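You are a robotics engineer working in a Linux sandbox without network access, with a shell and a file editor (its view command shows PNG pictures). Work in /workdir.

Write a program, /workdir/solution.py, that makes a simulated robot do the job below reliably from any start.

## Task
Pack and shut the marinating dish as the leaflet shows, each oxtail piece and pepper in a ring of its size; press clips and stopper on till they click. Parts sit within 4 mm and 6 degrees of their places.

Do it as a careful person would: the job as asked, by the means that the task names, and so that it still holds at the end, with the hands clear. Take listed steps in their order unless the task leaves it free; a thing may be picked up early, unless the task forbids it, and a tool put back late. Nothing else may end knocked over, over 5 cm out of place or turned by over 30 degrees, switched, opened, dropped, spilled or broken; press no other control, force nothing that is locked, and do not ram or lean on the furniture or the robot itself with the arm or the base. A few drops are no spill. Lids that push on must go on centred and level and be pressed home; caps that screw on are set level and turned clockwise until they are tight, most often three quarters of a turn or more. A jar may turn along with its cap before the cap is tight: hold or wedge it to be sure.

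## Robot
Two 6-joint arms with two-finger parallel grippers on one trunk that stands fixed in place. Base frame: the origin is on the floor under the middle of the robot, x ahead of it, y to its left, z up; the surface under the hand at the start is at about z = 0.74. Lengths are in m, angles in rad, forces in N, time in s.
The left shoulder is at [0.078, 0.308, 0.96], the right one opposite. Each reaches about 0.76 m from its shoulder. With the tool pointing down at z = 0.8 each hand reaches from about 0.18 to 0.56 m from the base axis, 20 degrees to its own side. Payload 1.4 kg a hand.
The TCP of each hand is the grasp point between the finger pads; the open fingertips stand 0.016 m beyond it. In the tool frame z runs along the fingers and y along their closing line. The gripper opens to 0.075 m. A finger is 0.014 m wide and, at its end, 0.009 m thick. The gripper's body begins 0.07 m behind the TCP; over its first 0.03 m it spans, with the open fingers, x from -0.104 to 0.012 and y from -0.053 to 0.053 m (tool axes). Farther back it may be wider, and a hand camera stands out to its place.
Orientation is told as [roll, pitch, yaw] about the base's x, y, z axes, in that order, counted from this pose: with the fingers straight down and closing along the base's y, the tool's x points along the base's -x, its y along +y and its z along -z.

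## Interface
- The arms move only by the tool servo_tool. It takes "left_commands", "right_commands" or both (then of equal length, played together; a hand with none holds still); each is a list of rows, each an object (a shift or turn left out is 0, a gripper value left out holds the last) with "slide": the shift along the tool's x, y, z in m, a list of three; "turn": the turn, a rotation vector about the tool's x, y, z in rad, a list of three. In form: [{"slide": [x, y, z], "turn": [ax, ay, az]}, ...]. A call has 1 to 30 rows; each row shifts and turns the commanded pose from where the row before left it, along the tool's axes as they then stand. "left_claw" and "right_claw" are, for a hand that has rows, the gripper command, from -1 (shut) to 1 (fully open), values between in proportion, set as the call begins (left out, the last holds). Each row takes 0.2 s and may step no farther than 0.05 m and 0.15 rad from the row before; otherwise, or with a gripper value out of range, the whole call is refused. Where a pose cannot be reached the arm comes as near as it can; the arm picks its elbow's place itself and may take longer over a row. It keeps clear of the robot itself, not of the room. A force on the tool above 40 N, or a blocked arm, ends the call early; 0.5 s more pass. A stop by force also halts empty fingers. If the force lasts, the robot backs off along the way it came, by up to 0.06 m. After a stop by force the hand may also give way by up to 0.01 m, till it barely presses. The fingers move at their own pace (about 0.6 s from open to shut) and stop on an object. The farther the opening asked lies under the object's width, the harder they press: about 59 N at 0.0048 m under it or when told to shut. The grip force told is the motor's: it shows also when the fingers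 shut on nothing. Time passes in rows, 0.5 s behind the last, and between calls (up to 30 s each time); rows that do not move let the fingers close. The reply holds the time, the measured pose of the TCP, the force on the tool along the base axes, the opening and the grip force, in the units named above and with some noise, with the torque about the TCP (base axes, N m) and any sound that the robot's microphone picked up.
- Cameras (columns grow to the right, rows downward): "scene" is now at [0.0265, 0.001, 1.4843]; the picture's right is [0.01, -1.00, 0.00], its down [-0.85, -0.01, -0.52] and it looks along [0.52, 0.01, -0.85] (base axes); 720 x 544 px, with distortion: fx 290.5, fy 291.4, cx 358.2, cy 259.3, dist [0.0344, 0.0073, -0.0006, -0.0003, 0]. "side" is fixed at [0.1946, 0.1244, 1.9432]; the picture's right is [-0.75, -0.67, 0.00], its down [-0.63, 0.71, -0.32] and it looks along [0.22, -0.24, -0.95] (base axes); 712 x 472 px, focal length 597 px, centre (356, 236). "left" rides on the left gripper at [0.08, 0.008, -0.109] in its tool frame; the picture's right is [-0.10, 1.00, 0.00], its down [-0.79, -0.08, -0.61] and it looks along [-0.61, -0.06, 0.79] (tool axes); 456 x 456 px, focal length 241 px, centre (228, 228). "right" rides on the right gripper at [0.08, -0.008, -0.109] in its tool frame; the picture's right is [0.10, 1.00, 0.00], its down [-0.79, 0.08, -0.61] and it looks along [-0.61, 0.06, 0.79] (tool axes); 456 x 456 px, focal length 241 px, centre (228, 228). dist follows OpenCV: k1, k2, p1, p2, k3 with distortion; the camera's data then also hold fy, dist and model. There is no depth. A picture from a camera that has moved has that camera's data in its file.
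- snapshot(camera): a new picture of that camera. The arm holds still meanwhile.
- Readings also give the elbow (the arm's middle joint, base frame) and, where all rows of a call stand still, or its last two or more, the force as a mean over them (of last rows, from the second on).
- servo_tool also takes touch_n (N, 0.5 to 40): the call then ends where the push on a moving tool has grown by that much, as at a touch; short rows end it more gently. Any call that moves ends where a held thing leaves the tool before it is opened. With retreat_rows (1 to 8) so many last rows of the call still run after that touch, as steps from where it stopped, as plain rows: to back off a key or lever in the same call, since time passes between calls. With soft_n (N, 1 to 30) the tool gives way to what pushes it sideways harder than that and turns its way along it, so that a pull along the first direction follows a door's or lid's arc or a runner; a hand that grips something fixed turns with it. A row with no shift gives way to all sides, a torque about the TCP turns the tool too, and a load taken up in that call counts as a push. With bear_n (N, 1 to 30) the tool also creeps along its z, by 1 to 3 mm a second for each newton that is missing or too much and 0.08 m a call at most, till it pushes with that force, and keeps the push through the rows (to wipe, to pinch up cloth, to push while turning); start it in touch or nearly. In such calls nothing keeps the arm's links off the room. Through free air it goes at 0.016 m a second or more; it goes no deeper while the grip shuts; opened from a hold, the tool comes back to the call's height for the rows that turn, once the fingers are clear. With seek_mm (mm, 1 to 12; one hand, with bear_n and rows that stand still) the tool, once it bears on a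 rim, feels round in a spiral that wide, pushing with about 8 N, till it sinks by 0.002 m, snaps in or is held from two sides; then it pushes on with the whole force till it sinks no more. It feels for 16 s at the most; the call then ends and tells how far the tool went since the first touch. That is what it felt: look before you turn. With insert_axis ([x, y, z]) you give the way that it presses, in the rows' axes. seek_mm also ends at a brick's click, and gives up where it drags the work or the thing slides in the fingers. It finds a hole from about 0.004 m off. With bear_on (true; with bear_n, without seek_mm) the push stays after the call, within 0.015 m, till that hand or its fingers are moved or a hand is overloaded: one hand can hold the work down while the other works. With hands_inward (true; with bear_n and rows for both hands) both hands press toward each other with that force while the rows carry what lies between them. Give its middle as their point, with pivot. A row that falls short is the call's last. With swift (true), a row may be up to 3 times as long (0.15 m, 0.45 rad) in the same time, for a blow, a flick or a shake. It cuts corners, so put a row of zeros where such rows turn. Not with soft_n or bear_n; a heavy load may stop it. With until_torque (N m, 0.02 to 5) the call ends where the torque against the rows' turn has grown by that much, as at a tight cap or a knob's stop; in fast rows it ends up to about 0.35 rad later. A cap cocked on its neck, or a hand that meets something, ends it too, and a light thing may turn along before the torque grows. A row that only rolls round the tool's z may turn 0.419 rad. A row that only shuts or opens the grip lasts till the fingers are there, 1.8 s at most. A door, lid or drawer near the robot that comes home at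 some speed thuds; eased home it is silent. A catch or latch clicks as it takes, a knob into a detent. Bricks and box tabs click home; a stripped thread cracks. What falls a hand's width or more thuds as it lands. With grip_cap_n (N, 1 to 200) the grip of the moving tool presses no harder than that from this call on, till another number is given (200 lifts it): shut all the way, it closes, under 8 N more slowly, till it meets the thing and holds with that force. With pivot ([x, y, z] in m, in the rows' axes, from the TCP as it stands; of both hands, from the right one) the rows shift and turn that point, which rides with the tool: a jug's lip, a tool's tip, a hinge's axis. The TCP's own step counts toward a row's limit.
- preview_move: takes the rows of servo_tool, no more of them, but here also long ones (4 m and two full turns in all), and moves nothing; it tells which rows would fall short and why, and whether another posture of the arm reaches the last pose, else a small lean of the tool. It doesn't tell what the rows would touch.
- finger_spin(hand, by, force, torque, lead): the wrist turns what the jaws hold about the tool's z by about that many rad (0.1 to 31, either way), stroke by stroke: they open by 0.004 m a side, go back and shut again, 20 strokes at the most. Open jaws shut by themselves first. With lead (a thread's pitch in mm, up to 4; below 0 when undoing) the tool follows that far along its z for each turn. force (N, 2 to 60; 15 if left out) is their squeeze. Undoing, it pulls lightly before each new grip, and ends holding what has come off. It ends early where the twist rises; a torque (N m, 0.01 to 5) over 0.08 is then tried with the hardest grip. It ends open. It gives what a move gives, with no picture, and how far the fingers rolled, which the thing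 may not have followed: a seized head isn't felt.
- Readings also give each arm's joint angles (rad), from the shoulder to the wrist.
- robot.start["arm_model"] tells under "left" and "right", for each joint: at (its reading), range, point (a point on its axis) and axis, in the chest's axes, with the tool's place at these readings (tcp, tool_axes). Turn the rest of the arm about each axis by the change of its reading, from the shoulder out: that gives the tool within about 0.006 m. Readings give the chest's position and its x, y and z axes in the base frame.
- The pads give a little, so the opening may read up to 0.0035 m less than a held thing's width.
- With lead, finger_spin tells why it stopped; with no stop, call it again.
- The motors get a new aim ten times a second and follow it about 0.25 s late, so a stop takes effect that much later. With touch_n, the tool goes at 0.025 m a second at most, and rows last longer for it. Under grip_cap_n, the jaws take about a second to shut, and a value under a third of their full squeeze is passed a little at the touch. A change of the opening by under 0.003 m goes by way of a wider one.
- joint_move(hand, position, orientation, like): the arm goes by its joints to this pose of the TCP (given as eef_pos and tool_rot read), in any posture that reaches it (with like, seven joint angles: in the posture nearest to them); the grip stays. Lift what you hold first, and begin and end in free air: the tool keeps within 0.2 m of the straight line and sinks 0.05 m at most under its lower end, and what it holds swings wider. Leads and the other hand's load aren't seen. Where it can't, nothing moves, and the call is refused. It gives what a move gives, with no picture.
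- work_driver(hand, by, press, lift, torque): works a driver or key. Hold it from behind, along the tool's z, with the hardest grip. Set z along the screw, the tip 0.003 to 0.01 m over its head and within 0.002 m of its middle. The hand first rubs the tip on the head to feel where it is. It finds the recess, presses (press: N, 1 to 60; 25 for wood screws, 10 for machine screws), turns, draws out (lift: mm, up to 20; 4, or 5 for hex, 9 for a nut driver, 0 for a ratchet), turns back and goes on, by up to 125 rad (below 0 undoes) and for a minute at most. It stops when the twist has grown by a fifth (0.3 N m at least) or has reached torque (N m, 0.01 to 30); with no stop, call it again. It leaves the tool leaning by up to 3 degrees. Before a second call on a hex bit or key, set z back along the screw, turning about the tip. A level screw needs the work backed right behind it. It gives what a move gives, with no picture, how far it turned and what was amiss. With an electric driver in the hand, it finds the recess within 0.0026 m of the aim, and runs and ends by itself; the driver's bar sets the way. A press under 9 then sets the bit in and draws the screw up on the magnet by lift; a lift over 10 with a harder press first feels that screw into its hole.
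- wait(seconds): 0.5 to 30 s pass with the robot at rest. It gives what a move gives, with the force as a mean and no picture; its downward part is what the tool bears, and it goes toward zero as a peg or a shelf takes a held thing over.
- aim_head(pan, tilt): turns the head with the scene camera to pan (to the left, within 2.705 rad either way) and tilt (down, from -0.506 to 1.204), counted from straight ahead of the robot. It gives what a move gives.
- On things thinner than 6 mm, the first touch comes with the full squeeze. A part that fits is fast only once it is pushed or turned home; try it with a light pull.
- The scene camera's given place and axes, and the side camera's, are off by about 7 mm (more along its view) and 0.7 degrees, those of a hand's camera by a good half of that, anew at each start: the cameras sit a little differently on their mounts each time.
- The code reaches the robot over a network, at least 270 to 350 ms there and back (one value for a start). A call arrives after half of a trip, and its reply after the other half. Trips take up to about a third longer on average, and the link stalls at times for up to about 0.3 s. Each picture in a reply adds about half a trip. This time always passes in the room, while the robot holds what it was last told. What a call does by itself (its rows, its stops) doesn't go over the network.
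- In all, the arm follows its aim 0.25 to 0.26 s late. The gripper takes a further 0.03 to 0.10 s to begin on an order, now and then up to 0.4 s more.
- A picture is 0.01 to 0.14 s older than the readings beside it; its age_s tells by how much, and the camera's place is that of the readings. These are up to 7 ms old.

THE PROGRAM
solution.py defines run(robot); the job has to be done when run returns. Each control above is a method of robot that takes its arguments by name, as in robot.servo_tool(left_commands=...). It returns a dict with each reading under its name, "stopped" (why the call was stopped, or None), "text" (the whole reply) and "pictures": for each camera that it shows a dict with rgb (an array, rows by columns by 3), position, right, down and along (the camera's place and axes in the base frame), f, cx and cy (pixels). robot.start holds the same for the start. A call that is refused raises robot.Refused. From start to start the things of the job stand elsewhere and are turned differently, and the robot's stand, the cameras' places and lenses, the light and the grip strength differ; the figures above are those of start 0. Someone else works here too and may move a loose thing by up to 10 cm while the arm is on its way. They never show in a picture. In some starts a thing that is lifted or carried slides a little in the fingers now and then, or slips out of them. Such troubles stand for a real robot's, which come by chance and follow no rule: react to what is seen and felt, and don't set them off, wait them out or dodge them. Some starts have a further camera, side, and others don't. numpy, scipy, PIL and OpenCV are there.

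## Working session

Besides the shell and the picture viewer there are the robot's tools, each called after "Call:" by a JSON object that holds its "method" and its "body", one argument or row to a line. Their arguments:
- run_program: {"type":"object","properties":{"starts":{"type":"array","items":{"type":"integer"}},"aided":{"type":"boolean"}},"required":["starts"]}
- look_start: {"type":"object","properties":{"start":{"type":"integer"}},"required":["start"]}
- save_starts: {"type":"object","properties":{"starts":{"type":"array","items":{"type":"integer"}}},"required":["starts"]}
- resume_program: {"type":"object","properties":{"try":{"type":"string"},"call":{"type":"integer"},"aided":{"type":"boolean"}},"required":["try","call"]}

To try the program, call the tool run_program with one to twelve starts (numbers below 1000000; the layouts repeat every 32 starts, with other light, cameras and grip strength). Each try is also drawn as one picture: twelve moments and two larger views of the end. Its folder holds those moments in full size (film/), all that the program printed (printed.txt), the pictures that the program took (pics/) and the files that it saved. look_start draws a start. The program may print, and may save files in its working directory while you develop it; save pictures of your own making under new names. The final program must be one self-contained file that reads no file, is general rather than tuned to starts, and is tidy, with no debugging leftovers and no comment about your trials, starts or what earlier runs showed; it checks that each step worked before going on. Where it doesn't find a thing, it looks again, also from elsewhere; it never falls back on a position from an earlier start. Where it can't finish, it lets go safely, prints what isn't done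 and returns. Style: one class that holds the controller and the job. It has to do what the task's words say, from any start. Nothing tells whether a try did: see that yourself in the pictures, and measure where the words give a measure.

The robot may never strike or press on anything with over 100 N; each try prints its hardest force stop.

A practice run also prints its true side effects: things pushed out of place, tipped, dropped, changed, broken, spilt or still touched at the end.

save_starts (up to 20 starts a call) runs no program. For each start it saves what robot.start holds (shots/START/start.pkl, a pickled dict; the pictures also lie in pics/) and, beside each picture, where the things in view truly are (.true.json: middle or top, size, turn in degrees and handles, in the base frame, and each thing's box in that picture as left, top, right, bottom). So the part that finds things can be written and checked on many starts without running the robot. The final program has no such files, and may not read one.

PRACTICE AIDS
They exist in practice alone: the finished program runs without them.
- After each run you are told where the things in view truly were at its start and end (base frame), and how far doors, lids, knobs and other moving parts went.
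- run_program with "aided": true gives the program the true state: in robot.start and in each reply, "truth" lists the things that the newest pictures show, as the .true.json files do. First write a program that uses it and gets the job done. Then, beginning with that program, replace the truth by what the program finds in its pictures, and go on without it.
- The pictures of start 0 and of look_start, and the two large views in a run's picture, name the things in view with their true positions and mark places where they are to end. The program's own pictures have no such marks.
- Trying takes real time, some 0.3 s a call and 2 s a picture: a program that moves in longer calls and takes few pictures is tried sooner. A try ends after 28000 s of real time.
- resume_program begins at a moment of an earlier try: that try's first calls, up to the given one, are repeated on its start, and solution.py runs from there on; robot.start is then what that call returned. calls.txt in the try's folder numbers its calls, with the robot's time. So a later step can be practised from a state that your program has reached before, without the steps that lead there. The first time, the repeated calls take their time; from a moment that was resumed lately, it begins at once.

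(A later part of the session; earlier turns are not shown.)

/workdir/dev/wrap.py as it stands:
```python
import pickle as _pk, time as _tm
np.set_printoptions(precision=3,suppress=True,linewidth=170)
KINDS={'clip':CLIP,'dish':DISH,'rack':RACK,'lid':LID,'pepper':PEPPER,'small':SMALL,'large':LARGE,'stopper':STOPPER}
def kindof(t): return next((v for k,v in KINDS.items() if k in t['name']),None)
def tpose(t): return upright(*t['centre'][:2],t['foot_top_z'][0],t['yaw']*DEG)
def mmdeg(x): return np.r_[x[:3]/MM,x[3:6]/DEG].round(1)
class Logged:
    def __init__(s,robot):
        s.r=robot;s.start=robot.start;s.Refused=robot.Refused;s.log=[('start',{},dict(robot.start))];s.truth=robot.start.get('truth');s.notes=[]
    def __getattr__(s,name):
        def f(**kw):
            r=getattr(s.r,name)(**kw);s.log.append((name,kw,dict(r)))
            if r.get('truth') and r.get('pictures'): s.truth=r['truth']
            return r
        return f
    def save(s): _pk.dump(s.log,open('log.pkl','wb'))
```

View /workdir/dev/img/m.png

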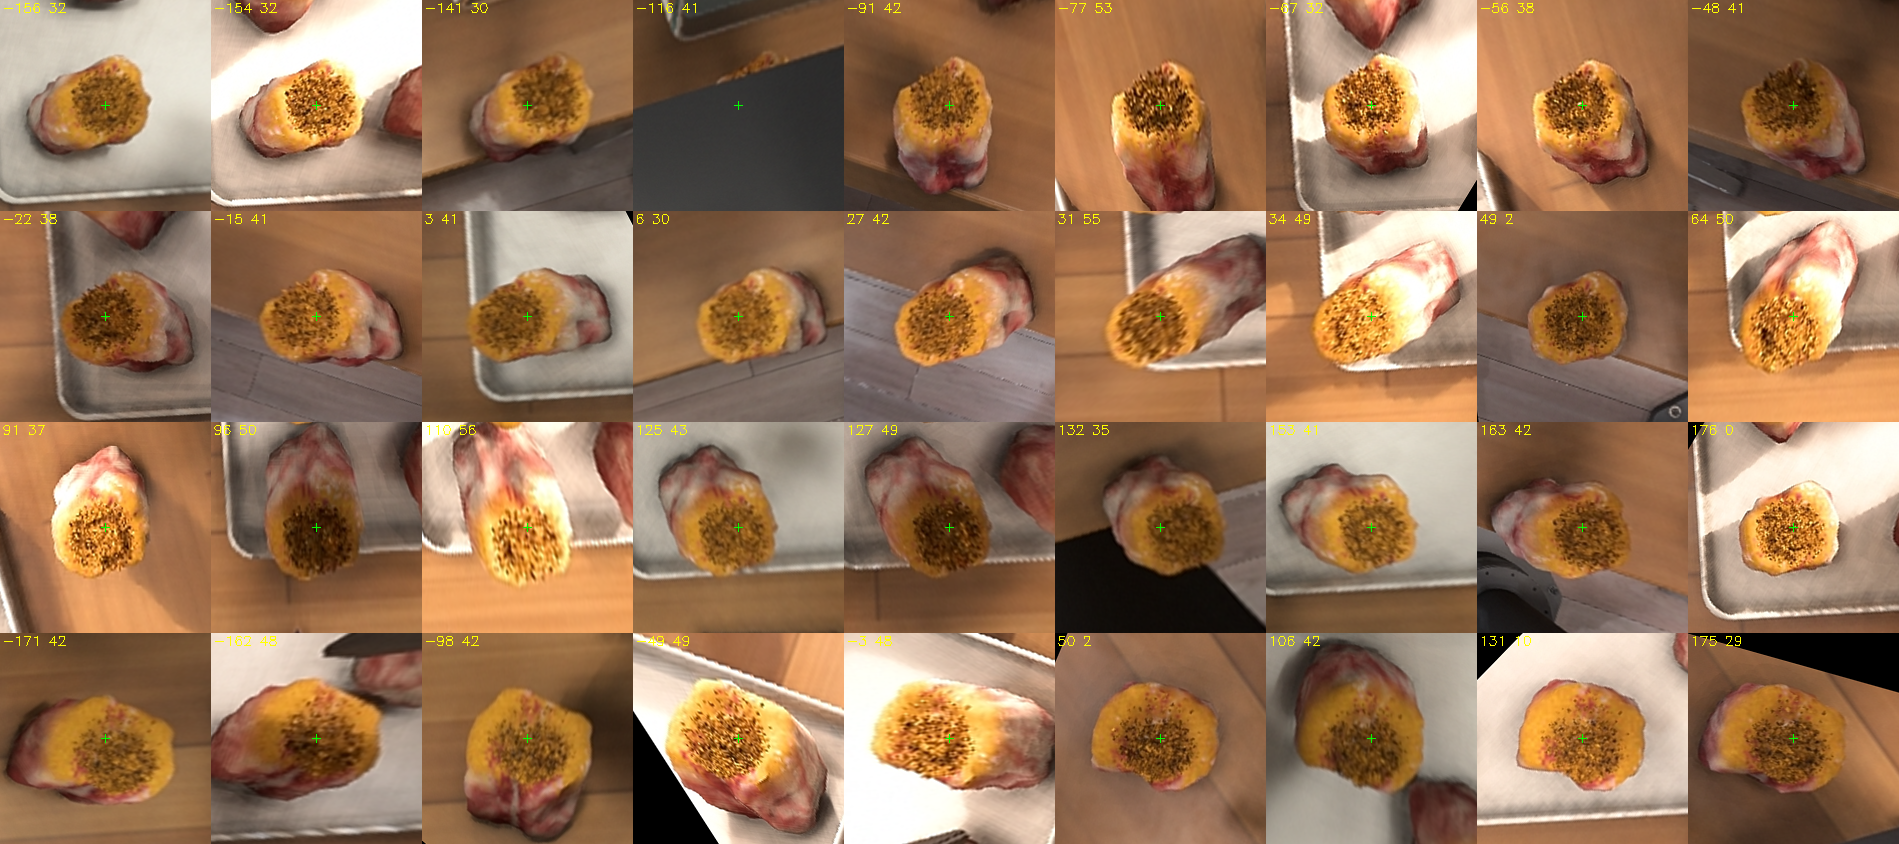

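```bash
cd /workdir/dev; ls -la . src; wc -l src/*; cat build.py
```

```text
.:
total 494844
drwxr-xr-x 5 agent agent      4096 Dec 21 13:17 .
drwxr-xr-x 7 agent agent      4096 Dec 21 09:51 ..
drwxr-xr-x 2 agent agent      4096 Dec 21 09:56 __pycache__
-rw-r--r-- 1 agent agent      4080 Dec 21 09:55 base.py
-rw-r--r-- 1 agent agent       346 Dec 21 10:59 build.py
-rw-r--r-- 1 agent agent    404797 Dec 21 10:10 cal007.pkl
-rw-r--r-- 1 agent agent      1028 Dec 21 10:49 carve.py
-rw-r--r-- 1 agent agent      4388 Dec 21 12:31 dv.py
-rw-r--r-- 1 agent agent      1922 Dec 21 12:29 f1.txt
-rw-r--r-- 1 agent agent      1808 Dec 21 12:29 f2.txt
-rw-r--r-- 1 agent agent      1833 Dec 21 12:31 feas.py
-rw-r--r-- 1 agent agent      2422 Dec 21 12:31 feas2.py
-rw-r--r-- 1 agent agent      3458 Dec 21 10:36 geo.pkl
-rw-r--r-- 1 agent agent      5825 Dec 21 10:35 geo.py
-rw-r--r-- 1 agent agent      4329 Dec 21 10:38 geo2.pkl
-rw-r--r-- 1 agent agent      1407 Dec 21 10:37 geo2.py
drwxr-xr-x 2 agent agent      4096 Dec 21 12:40 img
-rw-r--r-- 1 agent agent      1297 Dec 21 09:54 kin0.py
-rw-r--r-- 1 agent agent      1407 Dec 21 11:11 lag.py
-rw-r--r-- 1 agent agent     84121 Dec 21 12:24 meet.pkl
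-rw-r--r-- 1 agent agent       964 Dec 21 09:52 mont.py
-rw-r--r-- 1 agent agent      2098 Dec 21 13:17 ox1.py
-rw-r--r-- 1 agent agent 489346250 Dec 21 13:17 oxobs.pkl
-rw-r--r-- 1 agent agent      5445 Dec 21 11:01 p1.py
-rw-r--r-- 1 agent agent      1633 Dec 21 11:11 p2.py
-rw-r--r-- 1 agent agent       898 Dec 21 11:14 p3.py
-rw-r--r-- 1 agent agent      6840 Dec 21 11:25 p4.py
-rw-r--r-- 1 agent agent      3044 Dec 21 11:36 p5.py
-rw-r--r-- 1 agent agent       195 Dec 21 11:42 p6.py
-rw-r--r-- 1 agent agent      1001 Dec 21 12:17 p7.py
-rw-r--r-- 1 agent agent      5326 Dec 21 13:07 p8.py
-rw-r--r-- 1 agent agent       641 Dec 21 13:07 p8.txt
-rw-r--r-- 1 agent agent      1158 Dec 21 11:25 pbase.py
-rw-r--r-- 1 agent agent      4685 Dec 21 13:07 pdev.py
-rw-r--r-- 1 agent agent      1154 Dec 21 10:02 rackcams.pkl
-rw-r--r-- 1 agent agent  16491905 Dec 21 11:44 scenes.pkl
-rw-r--r-- 1 agent agent       924 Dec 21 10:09 show.py
-rw-r--r-- 1 agent agent     76871 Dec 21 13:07 sol.py
drwxr-xr-x 2 agent agent      4096 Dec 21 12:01 src
-rw-r--r-- 1 agent agent       572 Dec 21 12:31 sv.py
-rw-r--r-- 1 agent agent       681 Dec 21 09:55 t1.py
-rw-r--r-- 1 agent agent       876 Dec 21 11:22 t10.py
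-rw-r--r-- 1 agent agent       815 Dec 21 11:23 t11.py
-rw-r--r-- 1 agent agent       466 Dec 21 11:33 t12.py
-rw-r--r-- 1 agent agent       601 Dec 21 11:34 t13.py
-rw-r--r-- 1 agent agent       600 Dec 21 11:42 t14.py
-rw-r--r-- 1 agent agent       499 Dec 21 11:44 t15.py
-rw-r--r-- 1 agent agent       720 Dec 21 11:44 t16.py
-rw-r--r-- 1 agent agent      1149 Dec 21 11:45 t17.py
-rw-r--r-- 1 agent agent      1352 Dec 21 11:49 t18.py
-rw-r--r-- 1 agent agent       663 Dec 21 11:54 t19.py
-rw-r--r-- 1 agent agent      1701 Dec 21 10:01 t2.py
-rw-r--r-- 1 agent agent      1207 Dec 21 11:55 t20.py
-rw-r--r-- 1 agent agent      1157 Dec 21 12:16 t21.py
-rw-r--r-- 1 agent agent       823 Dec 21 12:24 t22.py
-rw-r--r-- 1 agent agent       829 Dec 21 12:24 t23.py
-rw-r--r-- 1 agent agent      1972 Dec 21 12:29 t24.py
-rw-r--r-- 1 agent agent       381 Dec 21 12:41 t25.py
-rw-r--r-- 1 agent agent      1490 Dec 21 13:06 t26.py
-rw-r--r-- 1 agent agent      1464 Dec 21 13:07 t27.py
-rw-r--r-- 1 agent agent       963 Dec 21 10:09 t3.py
-rw-r--r-- 1 agent agent      1795 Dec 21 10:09 t4.py
-rw-r--r-- 1 agent agent      2366 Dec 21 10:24 t5.py
-rw-r--r-- 1 agent agent       591 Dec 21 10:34 t6.py
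-rw-r--r-- 1 agent agent      2096 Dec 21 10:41 t7.py
-rw-r--r-- 1 agent agent       639 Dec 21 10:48 t8.py
-rw-r--r-- 1 agent agent      1200 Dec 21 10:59 t9.py
-rw-r--r-- 1 agent agent       687 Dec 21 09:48 tab.py
-rw-r--r-- 1 agent agent       668 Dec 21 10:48 top.py
-rw-r--r-- 1 agent agent      6546 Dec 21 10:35 vis.py
-rw-r--r-- 1 agent agent       897 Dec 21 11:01 wrap.py

src:
total 100
drwxr-xr-x 2 agent agent  4096 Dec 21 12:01 .
drwxr-xr-x 5 agent agent  4096 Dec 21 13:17 ..
-rw-r--r-- 1 agent agent  6720 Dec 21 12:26 a_geom.py
-rw-r--r-- 1 agent agent 21905 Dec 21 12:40 b_vision.py
-rw-r--r-- 1 agent agent 18871 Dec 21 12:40 c_robot.py
-rw-r--r-- 1 agent agent  9403 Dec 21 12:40 d_survey.py
-rw-r--r-- 1 agent agent 19972 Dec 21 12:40 e_job.py
-rw-r--r-- 1 agent agent  5186 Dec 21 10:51 feas0.py
  161 src/a_geom.py
  384 src/b_vision.py
  371 src/c_robot.py
  171 src/d_survey.py
  368 src/e_job.py
   72 src/feas0.py
 1527 total
import glob,sys
src=''.join(open(f).read() for f in sorted(glob.glob('/workdir/dev/src/[a-e]_*.py')))
open('/workdir/dev/sol.py','w').write(src)
if len(sys.argv)>1:
    open('/workdir/solution.py','w').write(src if sys.argv[1]=='final' else src+'\n\n'+open('/workdir/dev/wrap.py').read()+(open(sys.argv[1]).read() if sys.argv[1]!='dev' else ''))
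```

```bash
cd /workdir/dev; cat src/a_geom.py src/b_vision.py
```

```text
"""Pack the marinating dish with rack, peppers and oxtail, then shut it with lid, clips and stopper."""
import math
from dataclasses import dataclass, field, replace

import cv2
import numpy as np
from scipy.optimize import least_squares, linear_sum_assignment
from scipy.spatial.transform import Rotation

MM = 0.001
DEG = math.pi / 180
TABLE = 0.74
SIDE = {"right": 1, "left": -1}
OTHER = {"right": "left", "left": "right"}


# ---------------------------------------------------------------- poses (4 x 4 matrices)

def shift(x=0.0, y=0.0, z=0.0):
    pose = np.eye(4)
    pose[:3, 3] = x, y, z
    return pose


def turn(axis, angle):
    """Turn about axis 0, 1 or 2; an array of angles gives an array of poses."""
    angle = np.asarray(angle, float)
    pose = np.tile(np.eye(4), angle.shape + (1, 1))
    i, j = (axis + 1) % 3, (axis + 2) % 3
    pose[..., i, i] = pose[..., j, j] = np.cos(angle)
    pose[..., j, i] = np.sin(angle)
    pose[..., i, j] = -np.sin(angle)
    return pose


def upright(x, y, z, yaw=0.0):
    return shift(x, y, z) @ turn(2, yaw)


def step(twist):
    """The pose that a shift (first three numbers) and a rotation vector (last three) lead to."""
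    pose = shift(*twist[:3])
    pose[:3, :3] = cv2.Rodrigues(np.array(twist[3:6], float))[0]
    return pose


def between(a, b):
    """The step from pose a to pose b, in the axes of a."""
    pose = np.linalg.solve(a, b)
    return np.r_[pose[:3, 3], Rotation.from_matrix(pose[:3, :3]).as_rotvec()]


def apply(pose, points):
    return np.asarray(points) @ pose[:3, :3].T + pose[:3, 3]


def spread_over(poses, points):
    return points @ poses[:, :3, :3].transpose(0, 2, 1) + poses[:, None, :3, 3]


def heading(pose):
    return math.atan2(pose[1, 0] - pose[0, 1], pose[0, 0] + pose[1, 1])


def lean(pose):
    return math.acos(min(1.0, max(-1.0, pose[2, 2])))


def apart(a, b):
    return math.hypot(a[0, 3] - b[0, 3], a[1, 3] - b[1, 3])


def wrap(angle, period=2 * math.pi):
    return (angle + period / 2) % period - period / 2


DOWN = np.diag([-1.0, 1.0, -1.0, 1.0])


# ---------------------------------------------------------------- the arms

SHOULDER = {"right": np.array([0.06, -0.3, 0.96]), "left": np.array([0.06, 0.3, 0.96])}
UPPER_ARM, FOREARM, CRANK, WRIST = 0.264, math.hypot(0.06, 0.245), math.atan2(0.06, 0.245), 0.074
FLANGE = np.array([0.044, 0.0, 0.1663])
LOWEST = np.array([-2.4, -1.536, CRANK, -1.536, -1.536, -2.059])
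HIGHEST = np.array([2.4, 2.059, 3.054, 1.536, 1.536, 2.059])


def forward(hand, q):
    return (upright(*SHOULDER[hand], q[0]) @ shift(0.02) @ turn(1, q[1]) @ shift(z=UPPER_ARM) @ turn(1, q[2])
            @ shift(-0.06, 0, 0.245) @ turn(1, q[3]) @ shift(z=WRIST) @ turn(0, q[4]) @ turn(2, q[5]) @ shift(*FLANGE))


def inverse(hand, pose):
    """Joint angles for one tool pose or an array of them; a pose too far away gives a straight elbow."""
    axes = pose[..., :3, :3]
    wrist = pose[..., :3, 3] - axes @ FLANGE - SHOULDER[hand]
    swing = np.arctan2(wrist[..., 1], wrist[..., 0])
    m = turn(2, -swing)[..., :3, :3] @ axes
    pitch = np.arctan2(m[..., 0, 2], m[..., 2, 2]) % (2 * math.pi)
    out = np.hypot(wrist[..., 0], wrist[..., 1]) - 0.02 - WRIST * np.sin(pitch)
    up = wrist[..., 2] - WRIST * np.cos(pitch)
    bend = np.arccos(np.clip((out ** 2 + up ** 2 - UPPER_ARM ** 2 - FOREARM ** 2) / (2 * UPPER_ARM * FOREARM), -1, 1))
    raised = np.arctan2(out, up) - np.arctan2(FOREARM * np.sin(bend), UPPER_ARM + FOREARM * np.cos(bend))
    return np.stack([swing, raised, bend + CRANK, pitch - raised - bend - CRANK,
                     np.arcsin(np.clip(-m[..., 1, 2], -1, 1)), np.arctan2(m[..., 1, 0], m[..., 1, 1])], -1)


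def gripper_outline():
    """Points on the edges of the shut gripper, and for each the way in which it moves as the jaws open."""
    def line(a, b, spacing):
        return np.linspace(a, b, int(np.linalg.norm(np.subtract(a, b)) / spacing) + 2)

    steps = [(16, -7, 7, 9.5, 4.5), (4.5, -34, 7, 10, 4.5), (-13, -54, 8, 18, 5), (-32.5, -104, 12, 20, 8)]
    finger = np.vstack([np.vstack([line((fin, y, z), (back, y, z), spacing) for y in (0, thick)]
                                  + [[(x, thick / 2, z) for x in (fin, back)]]
                                  + [[(x, y, z - 9) for x in (fin, back) for y in (0, thick)]])
                        for z, fin, back, thick, spacing in steps])
    body = [line((x, -53, z), (x, 53, z), 18) for x in (-104, 12) for z in (-62, -100)]
    body += [line((-104, y, -62), (12, y, -62), 18) for y in (-53, 53)]
    body += [line((12, y, -102), (66, y, -102), 14) for y in (-14, 14)]
    body += [line((x, -22, z), (x, 22, z), 15) for x, z in ((62, -104), (82, -92), (100, -108), (98, -132))]
    body = np.vstack(body)
    points = np.vstack([finger, finger * (1, -1, 1), body]) * MM
    return points, np.outer(np.repeat([0.5, -0.5, 0.0], [len(finger), len(finger), len(body)]), (0, 1, 0))


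GRIPPER, GRIPPER_OPENS = gripper_outline()
FINGER = np.array([(x, y, z) for z, fin, back, thick in ((16, -7, 7, 9), (-24, -37, 9, 14), (-54, -104, 12, 17))
                   for x in (fin, back) for y in (0, thick)]) * MM     # as the camera sees it, level by level
WIDEST = 0.075
PINCH = 0.010       # how far beyond the TCP the pads hold a part


@dataclass
class Block:
    """An obstacle: a box about the origin of its pose, with rounded upright edges."""
    pose: np.ndarray
    half: np.ndarray
    corner: float = 0.0

    def distance(self, points):
        over = np.abs((points - self.pose[:3, 3]) @ self.pose[:3, :3]) - self.half
        x, y, z = over[..., 0] + self.corner, over[..., 1] + self.corner, over[..., 2]
        flat = np.hypot(np.maximum(x, 0), np.maximum(y, 0)) + np.minimum(np.maximum(x, y), 0) - self.corner
        return np.hypot(np.maximum(flat, 0), np.maximum(z, 0)) + np.minimum(np.maximum(flat, z), 0)


def clearance(points, blocks, enough):
    """For each row of points, the least distance to the table and to the blocks, as far as it is under enough."""
    cloud = points.reshape(-1, 3)
    x, y, z = np.ascontiguousarray(cloud.T)
    least = np.minimum(z - TABLE, enough)
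    low, high = np.array([x.min(), y.min(), z.min()]), np.array([x.max(), y.max(), z.max()])
    for block in blocks:
        middle, reach = block.pose[:3, 3], np.abs(block.pose[:3, :3]) @ block.half + enough
        if (low < middle + reach).all() and (high > middle - reach).all():
            near = np.flatnonzero(z < middle[2] + reach[2])
            near = near[(np.abs(x[near] - middle[0]) < reach[0]) & (np.abs(y[near] - middle[1]) < reach[1])]
            least[near] = np.minimum(least[near], block.distance(cloud[near]))
    return least.reshape(points.shape[:-1]).min(-1)


# ---------------------------------------------------------------- the parts (sizes in mm, origin under the middle)

def box(x, y, half_x, half_y, low, high):
    return np.array([(x + a * half_x, y + b * half_y, z) for a in (1, -1) for b in (1, -1) for z in (low, high)]) * MM


def lathe(*profile, x=0.0, y=0.0, stretch=1.0):
    """The corners of a round solid from (radius, height) pairs; stretch makes it longer along y."""
    t = np.arange(28) * 2 * math.pi / 28
    return np.vstack([np.c_[x + r * np.cos(t), y + stretch * r * np.sin(t), np.full(28, z)] for r, z in profile]) * MM


def fourfold(x, y):
    return [(a * x, b * y) for a in (1, -1) for b in (1, -1)]


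@dataclass(eq=False)
class Grip:
    turns: tuple            # ways in which the hand may face, in 24ths of a turn from the part's x
    width: float
    height: float
    cost: float = 0.0
    spare: float = 16       # how much wider the jaws are as they come down
    skew: float = 0.0       # a turn and a roll of the hand that the part follows as the jaws shut
    roll: float = 0.0
    plain: "Grip" = None    # for a makeshift, the grip that it ends in

    def tool(self, facing, tilt):
        """The tool's pose in the frame of the part."""
        return (shift(z=self.height * MM) @ turn(2, facing + self.skew) @ turn(0, self.roll) @ turn(1, -tilt)
                @ DOWN @ shift(z=-PINCH))


def with_makeshifts(grips, skews=(), rolls=()):
    """These grips, and askew ones that serve to bring a part out of a tight or far place."""
    return grips + tuple(
        replace(grip, cost=grip.cost + 1 + (abs(skew) + 1.3 * abs(roll)) / 6, spare=10 + 0.45 * abs(skew) + 0.15 * abs(roll),
                skew=skew * DEG, roll=roll * DEG, plain=grip)
        for grip in grips for skew in (0, *skews) for roll in (0, *rolls))


@dataclass(eq=False)
class Kind:
    name: str
    layers: list            # (colour, least step of that colour at an edge, convex solids that show it)
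    bulk: list              # (x, y, half x, half y, low, high, corner radius) of the room it takes
    patch: tuple = None     # (colour, its height, its length, its width) as seen from above
    grips: tuple = ()
    turns: tuple = (0, 12)  # turns that leave it as well placed, in 24ths
    swing: float = 6 * DEG  # how far its heading may be off in the head's picture
    force: float = 200.0
    holes: np.ndarray = None


ANY = tuple(range(24))
ALONG = (23, 0, 1, 11, 12, 13)
FLOOR, RIM, PLATE, LID_UNDER, LID_TOP, KNOB_TOP = 6, 60, 7, 8, 12, 34
PEPPER_RINGS, SMALL_RINGS, LARGE_RINGS = [(36, 0), (-36, 0)], [(0, 44), (0, -44)], fourfold(76, 38)
TABS = fourfold(139.5, 38)

DISH = Kind(
    "dish",
    [("glass", 0.06, [np.vstack([lathe((7, 0), (7, RIM), x=x, y=y) for x, y in fourfold(118, 75)])]
      + [box(x, y, 15, 13.5, 54, RIM) for x, y in fourfold(138, 38)])],
    [(a * 124, 0, 3, 82, 0, RIM, 0) for a in (1, -1)] + [(0, a * 81, 125, 3, 0, RIM, 0) for a in (1, -1)]
    + [(x, y, 14, 14, 0, RIM, 0) for x, y in TABS])
RACK = Kind(
    "rack",
    [("teal", 0.12, [box(0, 0, 117.5, 74.5, PLATE - 3, PLATE), box(0, 0, 12, 5, PLATE, 42)]
      + [lathe((radius, PLATE), (radius, PLATE + 8), x=x, y=y)
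         for radius, rings in ((28, SMALL_RINGS), (34.5, LARGE_RINGS)) for x, y in rings])],
    [(0, 0, 117.5, 74.5, 0, PLATE + 8, 0), (0, 0, 12, 5, 0, 42, 0)], ("teal", PLATE, 237, 152),
    with_makeshifts((Grip((0, 12), 10, 31), Grip((6, 18), 24, 31, 0.3)), (-30, -15, 15, 30)),
    holes=np.array([(x + r * math.cos(k * 60 * DEG), y + r * math.sin(k * 60 * DEG), PLATE - 0.2)
                    for x, y in SMALL_RINGS + LARGE_RINGS for k, r in enumerate([13] * 6 + [0])]
                   + [(x, y, PLATE - 0.2) for x, y in PEPPER_RINGS]) * MM)
LID = Kind(
    "lid",
    [("teal", 0.10, [lathe((20, LID_TOP), (20, KNOB_TOP))]
      + [box(x + a * 11, y, 1.5, 11.5, LID_TOP, LID_TOP + 3) for x, y in TABS for a in (1, -1)]),
     ("teal", 0.04, [box(a * 117.5, 0, 2, 68, 1, LID_UNDER) for a in (1, -1)]
      + [box(0, a * 74.5, 111, 2, 1, LID_UNDER) for a in (1, -1)]),
     ("glass", 0.03, [box(0, 0, 125, 82, LID_UNDER, LID_TOP)]
      + [box(x, y, 15, 14, LID_UNDER, LID_TOP) for x, y in fourfold(138, 38)])],
    [(0, 0, 125, 82, 0, LID_TOP, 0), (0, 0, 20, 20, 0, KNOB_TOP, 20)] + [(x, y, 14, 14, 0, 15, 0) for x, y in TABS],
    ("teal", 23, 52, 40), (Grip(ANY, 40, 24),))
TRAY = Kind(
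    "tray", [("glass", 0.08, [np.vstack([lathe((4, 0), (15, 12), (15, 14), x=x, y=y) for x, y in fourfold(104, 61)])])],
    [(a * 115, 0, 4, 76, 0, 17, 0) for a in (1, -1)] + [(0, a * 72, 119, 4, 0, 17, 0) for a in (1, -1)],
    ("white", 10, 238, 152))
PEPPER = Kind(
    "pepper", [("orange", 0.15, [lathe((9, 0), (13.5, 9), (15, 20), (12, 26), (6, 28))])],
    [(0, 0, 15.5, 15.5, 0, 32, 15.5)], ("orange", 16, 33, 28), (Grip(ANY, 31, 19),), ANY, 0.0, 20)
SMALL = Kind(
    "small oxtail", [("curry", 0.1, [lathe((19, 31), (17, 33), stretch=0.9)])],
    [(0, 0, 21.5, 19.5, 0, 35, 18)], ("curry", 32, 38, 34),
    (Grip(ALONG, 41, 25), Grip(ANY, 44, 25, 0.3)), ANY, 60 * DEG, 25)
LARGE = Kind(
    "large oxtail", [("curry", 0.1, [lathe((26, 31), (24, 33), stretch=0.78)])],
    [(0, 0, 28, 23.5, 0, 35, 23)], ("curry", 32, 52, 41),
    (Grip(ALONG, 48, 25), Grip(ANY, 55, 25, 0.7)), ANY, 36 * DEG, 25)
CLIP = Kind(
    "clip", [("blue", 0.2, [box(0, 0, 18.5, 8, 16, 23)] + [box(a * 17, 0, 1.5, 8, 0, 23) for a in (1, -1)])],
    [(0, 0, 18.5, 8, 0, 23, 0)], ("blue", 16, 41, 21),
    with_makeshifts((Grip((6, 18), 37, 17), Grip((0, 12), 16, 17, 0.5)), (-28, -14, 14, 28), (-12, 12)), swing=24 * DEG)
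STOPPER = Kind(
    "stopper", [("red", 0.15, [lathe((11, 12.5), (11, 25)), lathe((5.5, 0), (5.5, 12.5))])],
    [(0, 0, 11, 11, 0, 25, 11)], ("red", 18, 26, 21), (Grip(ANY, 22, 21),), ANY, 0.0)
OXTAIL = (SMALL, LARGE)
FOOD = (PEPPER,) + OXTAIL

# The leaflet's steps in order: the part, the part that takes it, its seats on that, and how deep it sinks into them.
STEPS = [(RACK, DISH, [shift(z=FLOOR * MM)], (RIM - FLOOR) * MM)]
STEPS += [(kind, RACK, [shift(x * MM, y * MM, PLATE * MM) for x, y in rings], (RIM - FLOOR - PLATE) * MM)
          for kind, rings in zip(FOOD, (PEPPER_RINGS, SMALL_RINGS, LARGE_RINGS))]
STEPS += [(LID, DISH, [shift(z=(RIM - LID_UNDER) * MM)], LID_UNDER * MM),
          (CLIP, LID, [upright(x * MM, y * MM, -4 * MM, 90 * DEG) for x, y in TABS], 16 * MM),
          (STOPPER, LID, [shift(z=21.5 * MM)], 12.5 * MM)]
COUNT = {DISH: 1, TRAY: 1, **{kind: len(seats) for kind, _, seats, _ in STEPS}}


# ---------------------------------------------------------------- pictures

CELL = 0.002
CHART = np.dstack(np.meshgrid(np.arange(0.1, 1.0, CELL), np.arange(-0.9, 0.9, CELL), 0.0))


class View:
    """A picture without distortion, the pose of its camera, and the pixels that the hand hides."""

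    def __init__(self, picture, camera):
        self.camera, self.focal = camera, picture["f"]
        self.rgb = picture["rgb"]
        self.centre = np.array([picture["cx"], picture["cy"]]) - 0.5
        if "dist" in picture:
            lens = np.array([[self.focal, 0, self.centre[0]], [0, picture["fy"], self.centre[1]], [0, 0, 1]])
            ideal = lens.copy()
            ideal[1, 1] = self.focal
            self.rgb = cv2.undistort(self.rgb, lens, np.asarray(picture["dist"]), None, ideal)
        self.smooth = cv2.GaussianBlur(self.rgb.astype(np.float32), (0, 0), 0.6) + 6
        self.hues = np.moveaxis(3 * self.smooth / self.smooth.sum(-1, keepdims=True), -1, 0)
        self.hidden = np.ones(self.rgb.shape[:2], np.uint8)
        self.hidden[3:-3, 3:-3] = 0
        self.maps = {}

    def local(self, points):
        return (points - self.camera[:3, 3]) @ self.camera[:3, :3]

    def pixels(self, points):
        local = self.local(points)
        return local[..., :2] / np.maximum(local[..., 2:], 0.005) * self.focal + self.centre

    def on_level(self, pixels, height):
        pixels = np.asarray(pixels, float)
        rays = np.dstack([(np.atleast_2d(pixels)[None] - self.centre) / self.focal, [[1.0] * len(np.atleast_2d(pixels))]])
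        rays = rays[0] @ self.camera[:3, :3].T
        points = self.camera[:3, 3] + rays * (height - self.camera[2, 3]) / np.minimum(rays[:, 2:], -0.02)
        return points.reshape(pixels.shape[:-1] + (3,))

    def hide(self, points):
        """Mark the pixels that the hull of these points covers."""
        hull = cv2.convexHull(np.clip(self.pixels(points), -4000, 4000).astype(np.int32))
        cv2.fillConvexPoly(self.hidden, hull, 1)
        cv2.polylines(self.hidden, [hull], True, 1, 3)

    def shows(self, pixels):
        col, row = (np.clip(np.rint(pixels[..., k]), 0, self.hidden.shape[1 - k] - 1).astype(int) for k in (0, 1))
        return self.hidden[row, col] == 0

    def colour(self, name):
        """How much of that colour each pixel has, whatever its brightness."""
        if name not in self.maps:
            r, g, b = self.hues
            self.maps[name] = {"teal": (g + b) / 2 - r, "glass": np.minimum(b - r, 0.1), "blue": np.maximum(b - g, 0),
                               "red": r - 2 * g + b, "orange": np.maximum(r - 1.5 * g, 0), "curry": g - b}[name]
        return self.maps[name]

    def chart(self, name, height):
        """From above, the cells of CHART at that height which have that colour and no other."""
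        r, g, b = self.hues
        wood = np.median(self.smooth[(r - b > 0.45) & (g > b)], 0)
        grey = np.minimum(0.55 - np.abs(r - b) / (3 * (wood[0] - wood[2]) / wood.sum()), 0.25 - np.abs(r - g))
        tests = {"teal": (g - r - 0.3, b - r - 0.25, 0.2 + g - b), "blue": (b - g - 0.24,),
                 "red": (r - 2 * g + b - 0.65, 0.22 + b - g), "orange": (r - 1.5 * g - 0.28, g - b - 0.22),
                 "curry": (g - b - 0.46, r - g - 0.2, 0.45 + 1.5 * g - r), "grey": (grey,),
                 "white": (grey, self.smooth[..., 2] / wood[2] - 1.5), "wood": (-grey, 0.62 + b - g, g - b - 0.1, 0.75 + g - r, r - g)}
        pixels = self.pixels(CHART + (0, 0, height))
        return ((sample(np.minimum.reduce(tests[name]), pixels) > 0) & self.shows(pixels)).astype(np.uint8)

    def holes(self):
        """The middles of the small spots that are not teal and have teal all round."""
        if "holes" not in self.maps:
            teal = self.smooth[..., 1:].mean(-1) - self.smooth[..., 0]
            around = cv2.morphologyEx(teal, cv2.MORPH_CLOSE, cv2.getStructuringElement(cv2.MORPH_ELLIPSE, (19, 19)))
            depth = (around - teal) / np.maximum(around, 15) * (around > 15)
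            _, labels, stats, _ = cv2.connectedComponentsWithStats((depth > 0.38).astype(np.uint8))
            spots = []
            for label, (x, y, w, h, area) in enumerate(stats):
                if label and 4 <= area <= 260 and max(w, h) <= 20 and area >= 0.5 * w * h and min(x, y) > 0:
                    window = np.s_[y - 1:y + h + 1, x - 1:x + w + 1]
                    near = cv2.dilate((labels[window] == label).astype(np.uint8), np.ones((3, 3)))
                    m = cv2.moments(np.clip((depth[window] - 0.15) / 0.45, 0, 1) * near)
                    if depth[window].max() > 0.6:
                        spots.append((x - 1 + m["m10"] / m["m00"], y - 1 + m["m01"] / m["m00"]))
            self.maps["holes"] = np.array(spots).reshape(-1, 2)
        return self.maps["holes"]


def sample(image, pixels):
    flat = pixels.reshape(-1, pixels.shape[-2], 2).astype(np.float32)
    return cv2.remap(image, flat, None, cv2.INTER_LINEAR, borderMode=cv2.BORDER_REPLICATE).reshape(pixels.shape[:-1])


def patches(kind, view, foot):
    """Where patches lie that could be this part, standing at that height: (how unlike, size, pose), best first."""
    colour, height, length, width = kind.patch
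    cells = view.chart(colour, foot + height * MM)
    disc = cv2.getStructuringElement(cv2.MORPH_ELLIPSE, (9, 9) if colour in ("teal", "white") else (3, 3))
    cells = cv2.morphologyEx(cells, cv2.MORPH_CLOSE, np.ones((3, 3)))
    cv2.drawContours(cells, cv2.findContours(cells, cv2.RETR_EXTERNAL, cv2.CHAIN_APPROX_SIMPLE)[0], -1, 1, cv2.FILLED)
    found = []
    for contour in cv2.findContours(cv2.morphologyEx(cells, cv2.MORPH_OPEN, disc), cv2.RETR_EXTERNAL, cv2.CHAIN_APPROX_SIMPLE)[0]:
        m = cv2.moments(cv2.convexHull(contour))
        if m["m00"] > 4:
            spread, axes = np.linalg.eigh(np.array([[m["mu20"], m["mu11"]], [m["mu11"], m["mu02"]]]) / m["m00"])
            sides = np.sqrt(spread[::-1]) * (3.5 if length > 100 else 4) * CELL + CELL
            unlike = np.linalg.norm(np.log(sides / (length * MM, width * MM)))
            x, y = CHART[0, 0, :2] + np.array([m["m10"], m["m01"]]) / m["m00"] * CELL
            found.append((unlike, math.sqrt(sides.prod()), upright(x, y, foot, math.atan2(axes[1, 1], axes[0, 1]))))
    return sorted(found, key=lambda entry: entry[0])


def leaflet_feet(view):
    """The middles of the lower edges of the leaflets: long edges with the table before them and paper behind."""
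    grey = view.chart("grey", TABLE).astype(np.float32)

    def band(near, far):
        return cv2.blur(np.roll(grey, -round((near + far) / 2 / CELL), 1), (round((far - near) / CELL), round(0.42 / CELL)))

    score = np.minimum(band(0.002, 0.014) - band(-0.014, -0.002), 1.4 * band(0.18, 0.24)) * (CHART[..., 0] > 0.45)
    feet = []
    while score.max() > 0.55:
        foot = CHART[np.unravel_index(score.argmax(), score.shape)] + (0, 0, TABLE)
        score[np.abs(CHART[..., 1] - foot[1]) < 0.4] = 0
        feet.append(foot)
    return feet


def outline(solids, pose, view, spacing=2.5):
    """Points on the outline of these solids: in the part's frame, as pixels, and the way out of the outline."""
    found, hulls = [], []
    for solid in solids:
        depth = view.local(apply(pose, solid))[:, 2]
        if depth.min() < 0.01:
            continue
        corners = view.pixels(apply(pose, solid))
        a = cv2.convexHull(corners.astype(np.float32), returnPoints=False)[:, 0]
        b = np.roll(a, -1)
        along = corners[b] - corners[a]
        length = np.linalg.norm(along, axis=1) + 1e-9
        normal = np.c_[along[:, 1], -along[:, 0]] / length[:, None]
        ends = np.r_[0, np.cumsum(length)]
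        at = np.arange(spacing / 2, ends[-1], max(spacing, ends[-1] / 600))
        edge = np.searchsorted(ends, at) - 1
        t = ((at - ends[edge]) / length[edge])[:, None]
        w = t * depth[a[edge], None] / (t * depth[a[edge], None] + (1 - t) * depth[b[edge], None])
        found.append(np.c_[solid[a[edge]] * (1 - w) + solid[b[edge]] * w, corners[a[edge]] + along[edge] * t,
                           normal[edge], np.full(len(at), len(hulls))])
        hulls.append((normal, (corners[a] * normal).sum(1)))
    found = np.vstack(found + [np.zeros((0, 8))])
    for index, (normal, offset) in enumerate(hulls):
        outside = ((found[:, 3:5] + 1.5 * found[:, 5:7]) @ normal.T - offset).max(1) > 0
        found = found[outside | (found[:, 7] == index)]
    return found[:, :3], found[:, 3:5], found[:, 5:7]


def edges(image, pixels, normals, reach):
    """Along each normal, where the colour falls off most steeply, and by how much."""
    t = np.arange(-reach - 1, reach + 1.01, 0.5)
    profile = sample(image, pixels[:, None] + normals[:, None] * t[:, None])
    fall, t, rows = profile[:, :-4] - profile[:, 4:], t[2:-2], np.arange(len(pixels))
    peak = (fall[:, 1:-1] >= fall[:, :-2]) & (fall[:, 1:-1] > fall[:, 2:])
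    best = 1 + (peak * fall[:, 1:-1] * np.exp(-0.5 * (t[1:-1] / reach) ** 2)).argmax(1)
    before, top, after = fall[rows, best - 1], fall[rows, best], fall[rows, best + 1]
    fine = np.clip(0.5 * (before - after) / np.minimum(before - 2 * top + after, -1e-6), -1, 1)
    return t[best] + 0.5 * fine, top * peak[rows, best - 1]


def search(kind, view, guess, span, yaws, pitch):
    """The shift (up to span, in steps of pitch) and turn of the guess whose outline the picture bears out best."""
    ticks = np.arange(-round(span / pitch), round(span / pitch) + 1) * pitch
    shifts = np.array([(x, y, 0.0) for x in ticks for y in ticks])
    blur = max(1.0, 0.5 * pitch * view.focal / np.linalg.norm(guess[:3, 3] - view.camera[:3, 3]))
    total, seen = np.zeros((2, len(yaws), len(shifts)))
    for colour, least, solids in kind.layers:
        image = cv2.GaussianBlur(view.colour(colour), (0, 0), 0.7 * blur)
        for k, yaw in enumerate(yaws):
            pose = guess @ turn(2, yaw)
            points, pixels, normals = outline(solids, pose, view)
            close = (np.abs(pixels - view.centre) < 1.5 * view.centre).all(1)
            every = close.sum() // 110 + 1
            points, normals = apply(pose, points[close][::every]), normals[close][::every] * 1.3 * blur
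            for first in range(0, len(shifts) if len(points) > 1 else 0, 4000):
                part = np.s_[first:first + 4000]
                pixels = view.pixels(points + shifts[part, None])
                length = np.minimum(np.linalg.norm(np.gradient(pixels, axis=1), axis=-1), 4 * every) * view.shows(pixels)
                fall = sample(image, pixels - normals) - sample(image, pixels + normals)
                total[k, part] += (np.tanh(fall / (2.5 * least)) * length).sum(1)
                seen[k, part] += length.sum(1)
    if kind.holes is not None and len(view.holes()):
        spots = np.ones(view.hidden.shape, np.uint8)
        spots[tuple(np.rint(view.holes()).astype(int).T[::-1])] = 0
        spots = np.exp(-0.5 * (cv2.distanceTransform(spots, cv2.DIST_L2, 3) / blur) ** 2)
        for k, yaw in enumerate(yaws):
            total[k] += 10 * sample(spots, view.pixels(apply(guess @ turn(2, yaw), kind.holes) + shifts[:, None])).sum(1)
    score = total / (0.6 * seen + 0.4 * seen.max() + 1)
    k, best = np.unravel_index(score.argmax(), score.shape)
    return shift(*shifts[best]) @ guess @ turn(2, yaws[k])


@dataclass
class Sight:
    pose: np.ndarray
    weight: np.ndarray      # what the picture alone tells of the pose: the inverse of its covariance
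    support: float          # the share of the outline in view that has an edge on it
    seen: float             # the share of the outline that is in view
    holes: int


def fit(kind, view, guess, spread, reaches=(8, 5, 3, 2), start=None):
    """Fit the pose to the picture; spread is how far the guess may be off, along and about its axes."""
    prior = np.zeros((7, 7))
    prior[:6, :6] = np.diag(np.asarray(spread) ** -2.0) if np.ndim(spread) == 1 else np.linalg.inv(spread)
    prior[6, 6] = 0.5 ** -2                 # the seventh unknown: how many pixels blur adds to every outline
    pose, fat = guess if start is None else start, 0.0
    for reach in reaches:
        marks, in_view, in_all = [np.zeros((0, 8))], 0, 1
        for colour, least, solids in kind.layers:
            points, pixels, normals = outline(solids, pose, view)
            shown = view.shows(pixels) & view.shows(pixels + 2 * normals) & view.shows(pixels - 2 * normals)
            in_view, in_all = in_view + shown.sum(), in_all + len(shown)
            if shown.any():
                points, pixels, normals = points[shown], pixels[shown], normals[shown]
                offset, fall = edges(view.colour(colour), pixels, normals, reach)
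                pixels = pixels + normals * offset[:, None]
                marks.append(np.c_[points, pixels, normals, np.ones(len(points))][(fall > least) & view.shows(pixels)])
        if kind.holes is not None and reach <= 5 and len(view.holes()):
            gaps = np.linalg.norm(view.holes()[:, None] - view.pixels(apply(pose, kind.holes)), axis=2)
            close = gaps.min(1) < min(reach, 3.5)
            for axis in np.eye(2) * 4:
                marks.append(np.c_[kind.holes[gaps.argmin(1)], view.holes(), np.tile([*axis, 0], (len(gaps), 1))][close])
        points, pixels, normals, is_edge = np.split(np.vstack(marks), [3, 5, 7], axis=1)
        for _ in range(4):
            local = view.local(apply(pose, points))
            miss = ((view.pixels(apply(pose, points)) - pixels) * normals).sum(1) + fat * is_edge[:, 0]
            pull = np.c_[normals, -(normals * local[:, :2]).sum(1) / local[:, 2]] * view.focal / local[:, 2:]
            pull = pull @ view.camera[:3, :3].T @ pose[:3, :3]
            slope = np.c_[pull, np.cross(points, pull), is_edge]
            trust = 0.5 / (1 + (miss / np.linalg.norm(normals, axis=1) / (0.35 * reach)) ** 2)
            weight = slope.T @ (slope * trust[:, None])
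            change = -np.linalg.solve(weight + prior, slope.T @ (trust * miss) + prior @ np.r_[between(guess, pose), fat])
            pose, fat = pose @ step(change), fat + change[6]
    weight = weight[:6, :6] - np.outer(weight[:6, 6], weight[6, :6]) / (weight[6, 6] + prior[6, 6])
    good = np.abs(miss) < 0.75 * reach * np.linalg.norm(normals, axis=1)
    on_edge = is_edge[:, 0] > 0
    return Sight(pose, weight, (good & on_edge).sum() / max(in_view, 12), in_view / in_all, (good & ~on_edge).sum() // 2)


def fingertips(pictures):
    """The pixels of the two open fingertips, from pictures with different backgrounds."""
    stack = np.stack([cv2.GaussianBlur(rgb[150:270].astype(np.float32), (0, 0), 0.7) for rgb in pictures])
    vivid = cv2.resize(np.median(2 * stack.max(-1) - stack.min(-1), 0), None, fx=4, fy=4, interpolation=cv2.INTER_CUBIC)
    tips = []
    for left in (100, 234):
        half = vivid[:, 4 * left:4 * (left + 122)]
        dark, bright = np.percentile(half[320:], 15), np.median(half[80:240])
        labels = cv2.connectedComponents((half < 0.55 * dark + 0.45 * bright).astype(np.uint8))[1]
        rows, cols = np.nonzero(labels == 1 + np.bincount(labels[400:].ravel(), minlength=2)[1:].argmax())
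        if not len(rows):
            return None
        tips.append((left + (cols[rows < rows.min() + 14].mean() - 1.5) / 4, 150 + (rows.min() - 2) / 4))
    return np.array(tips)
```

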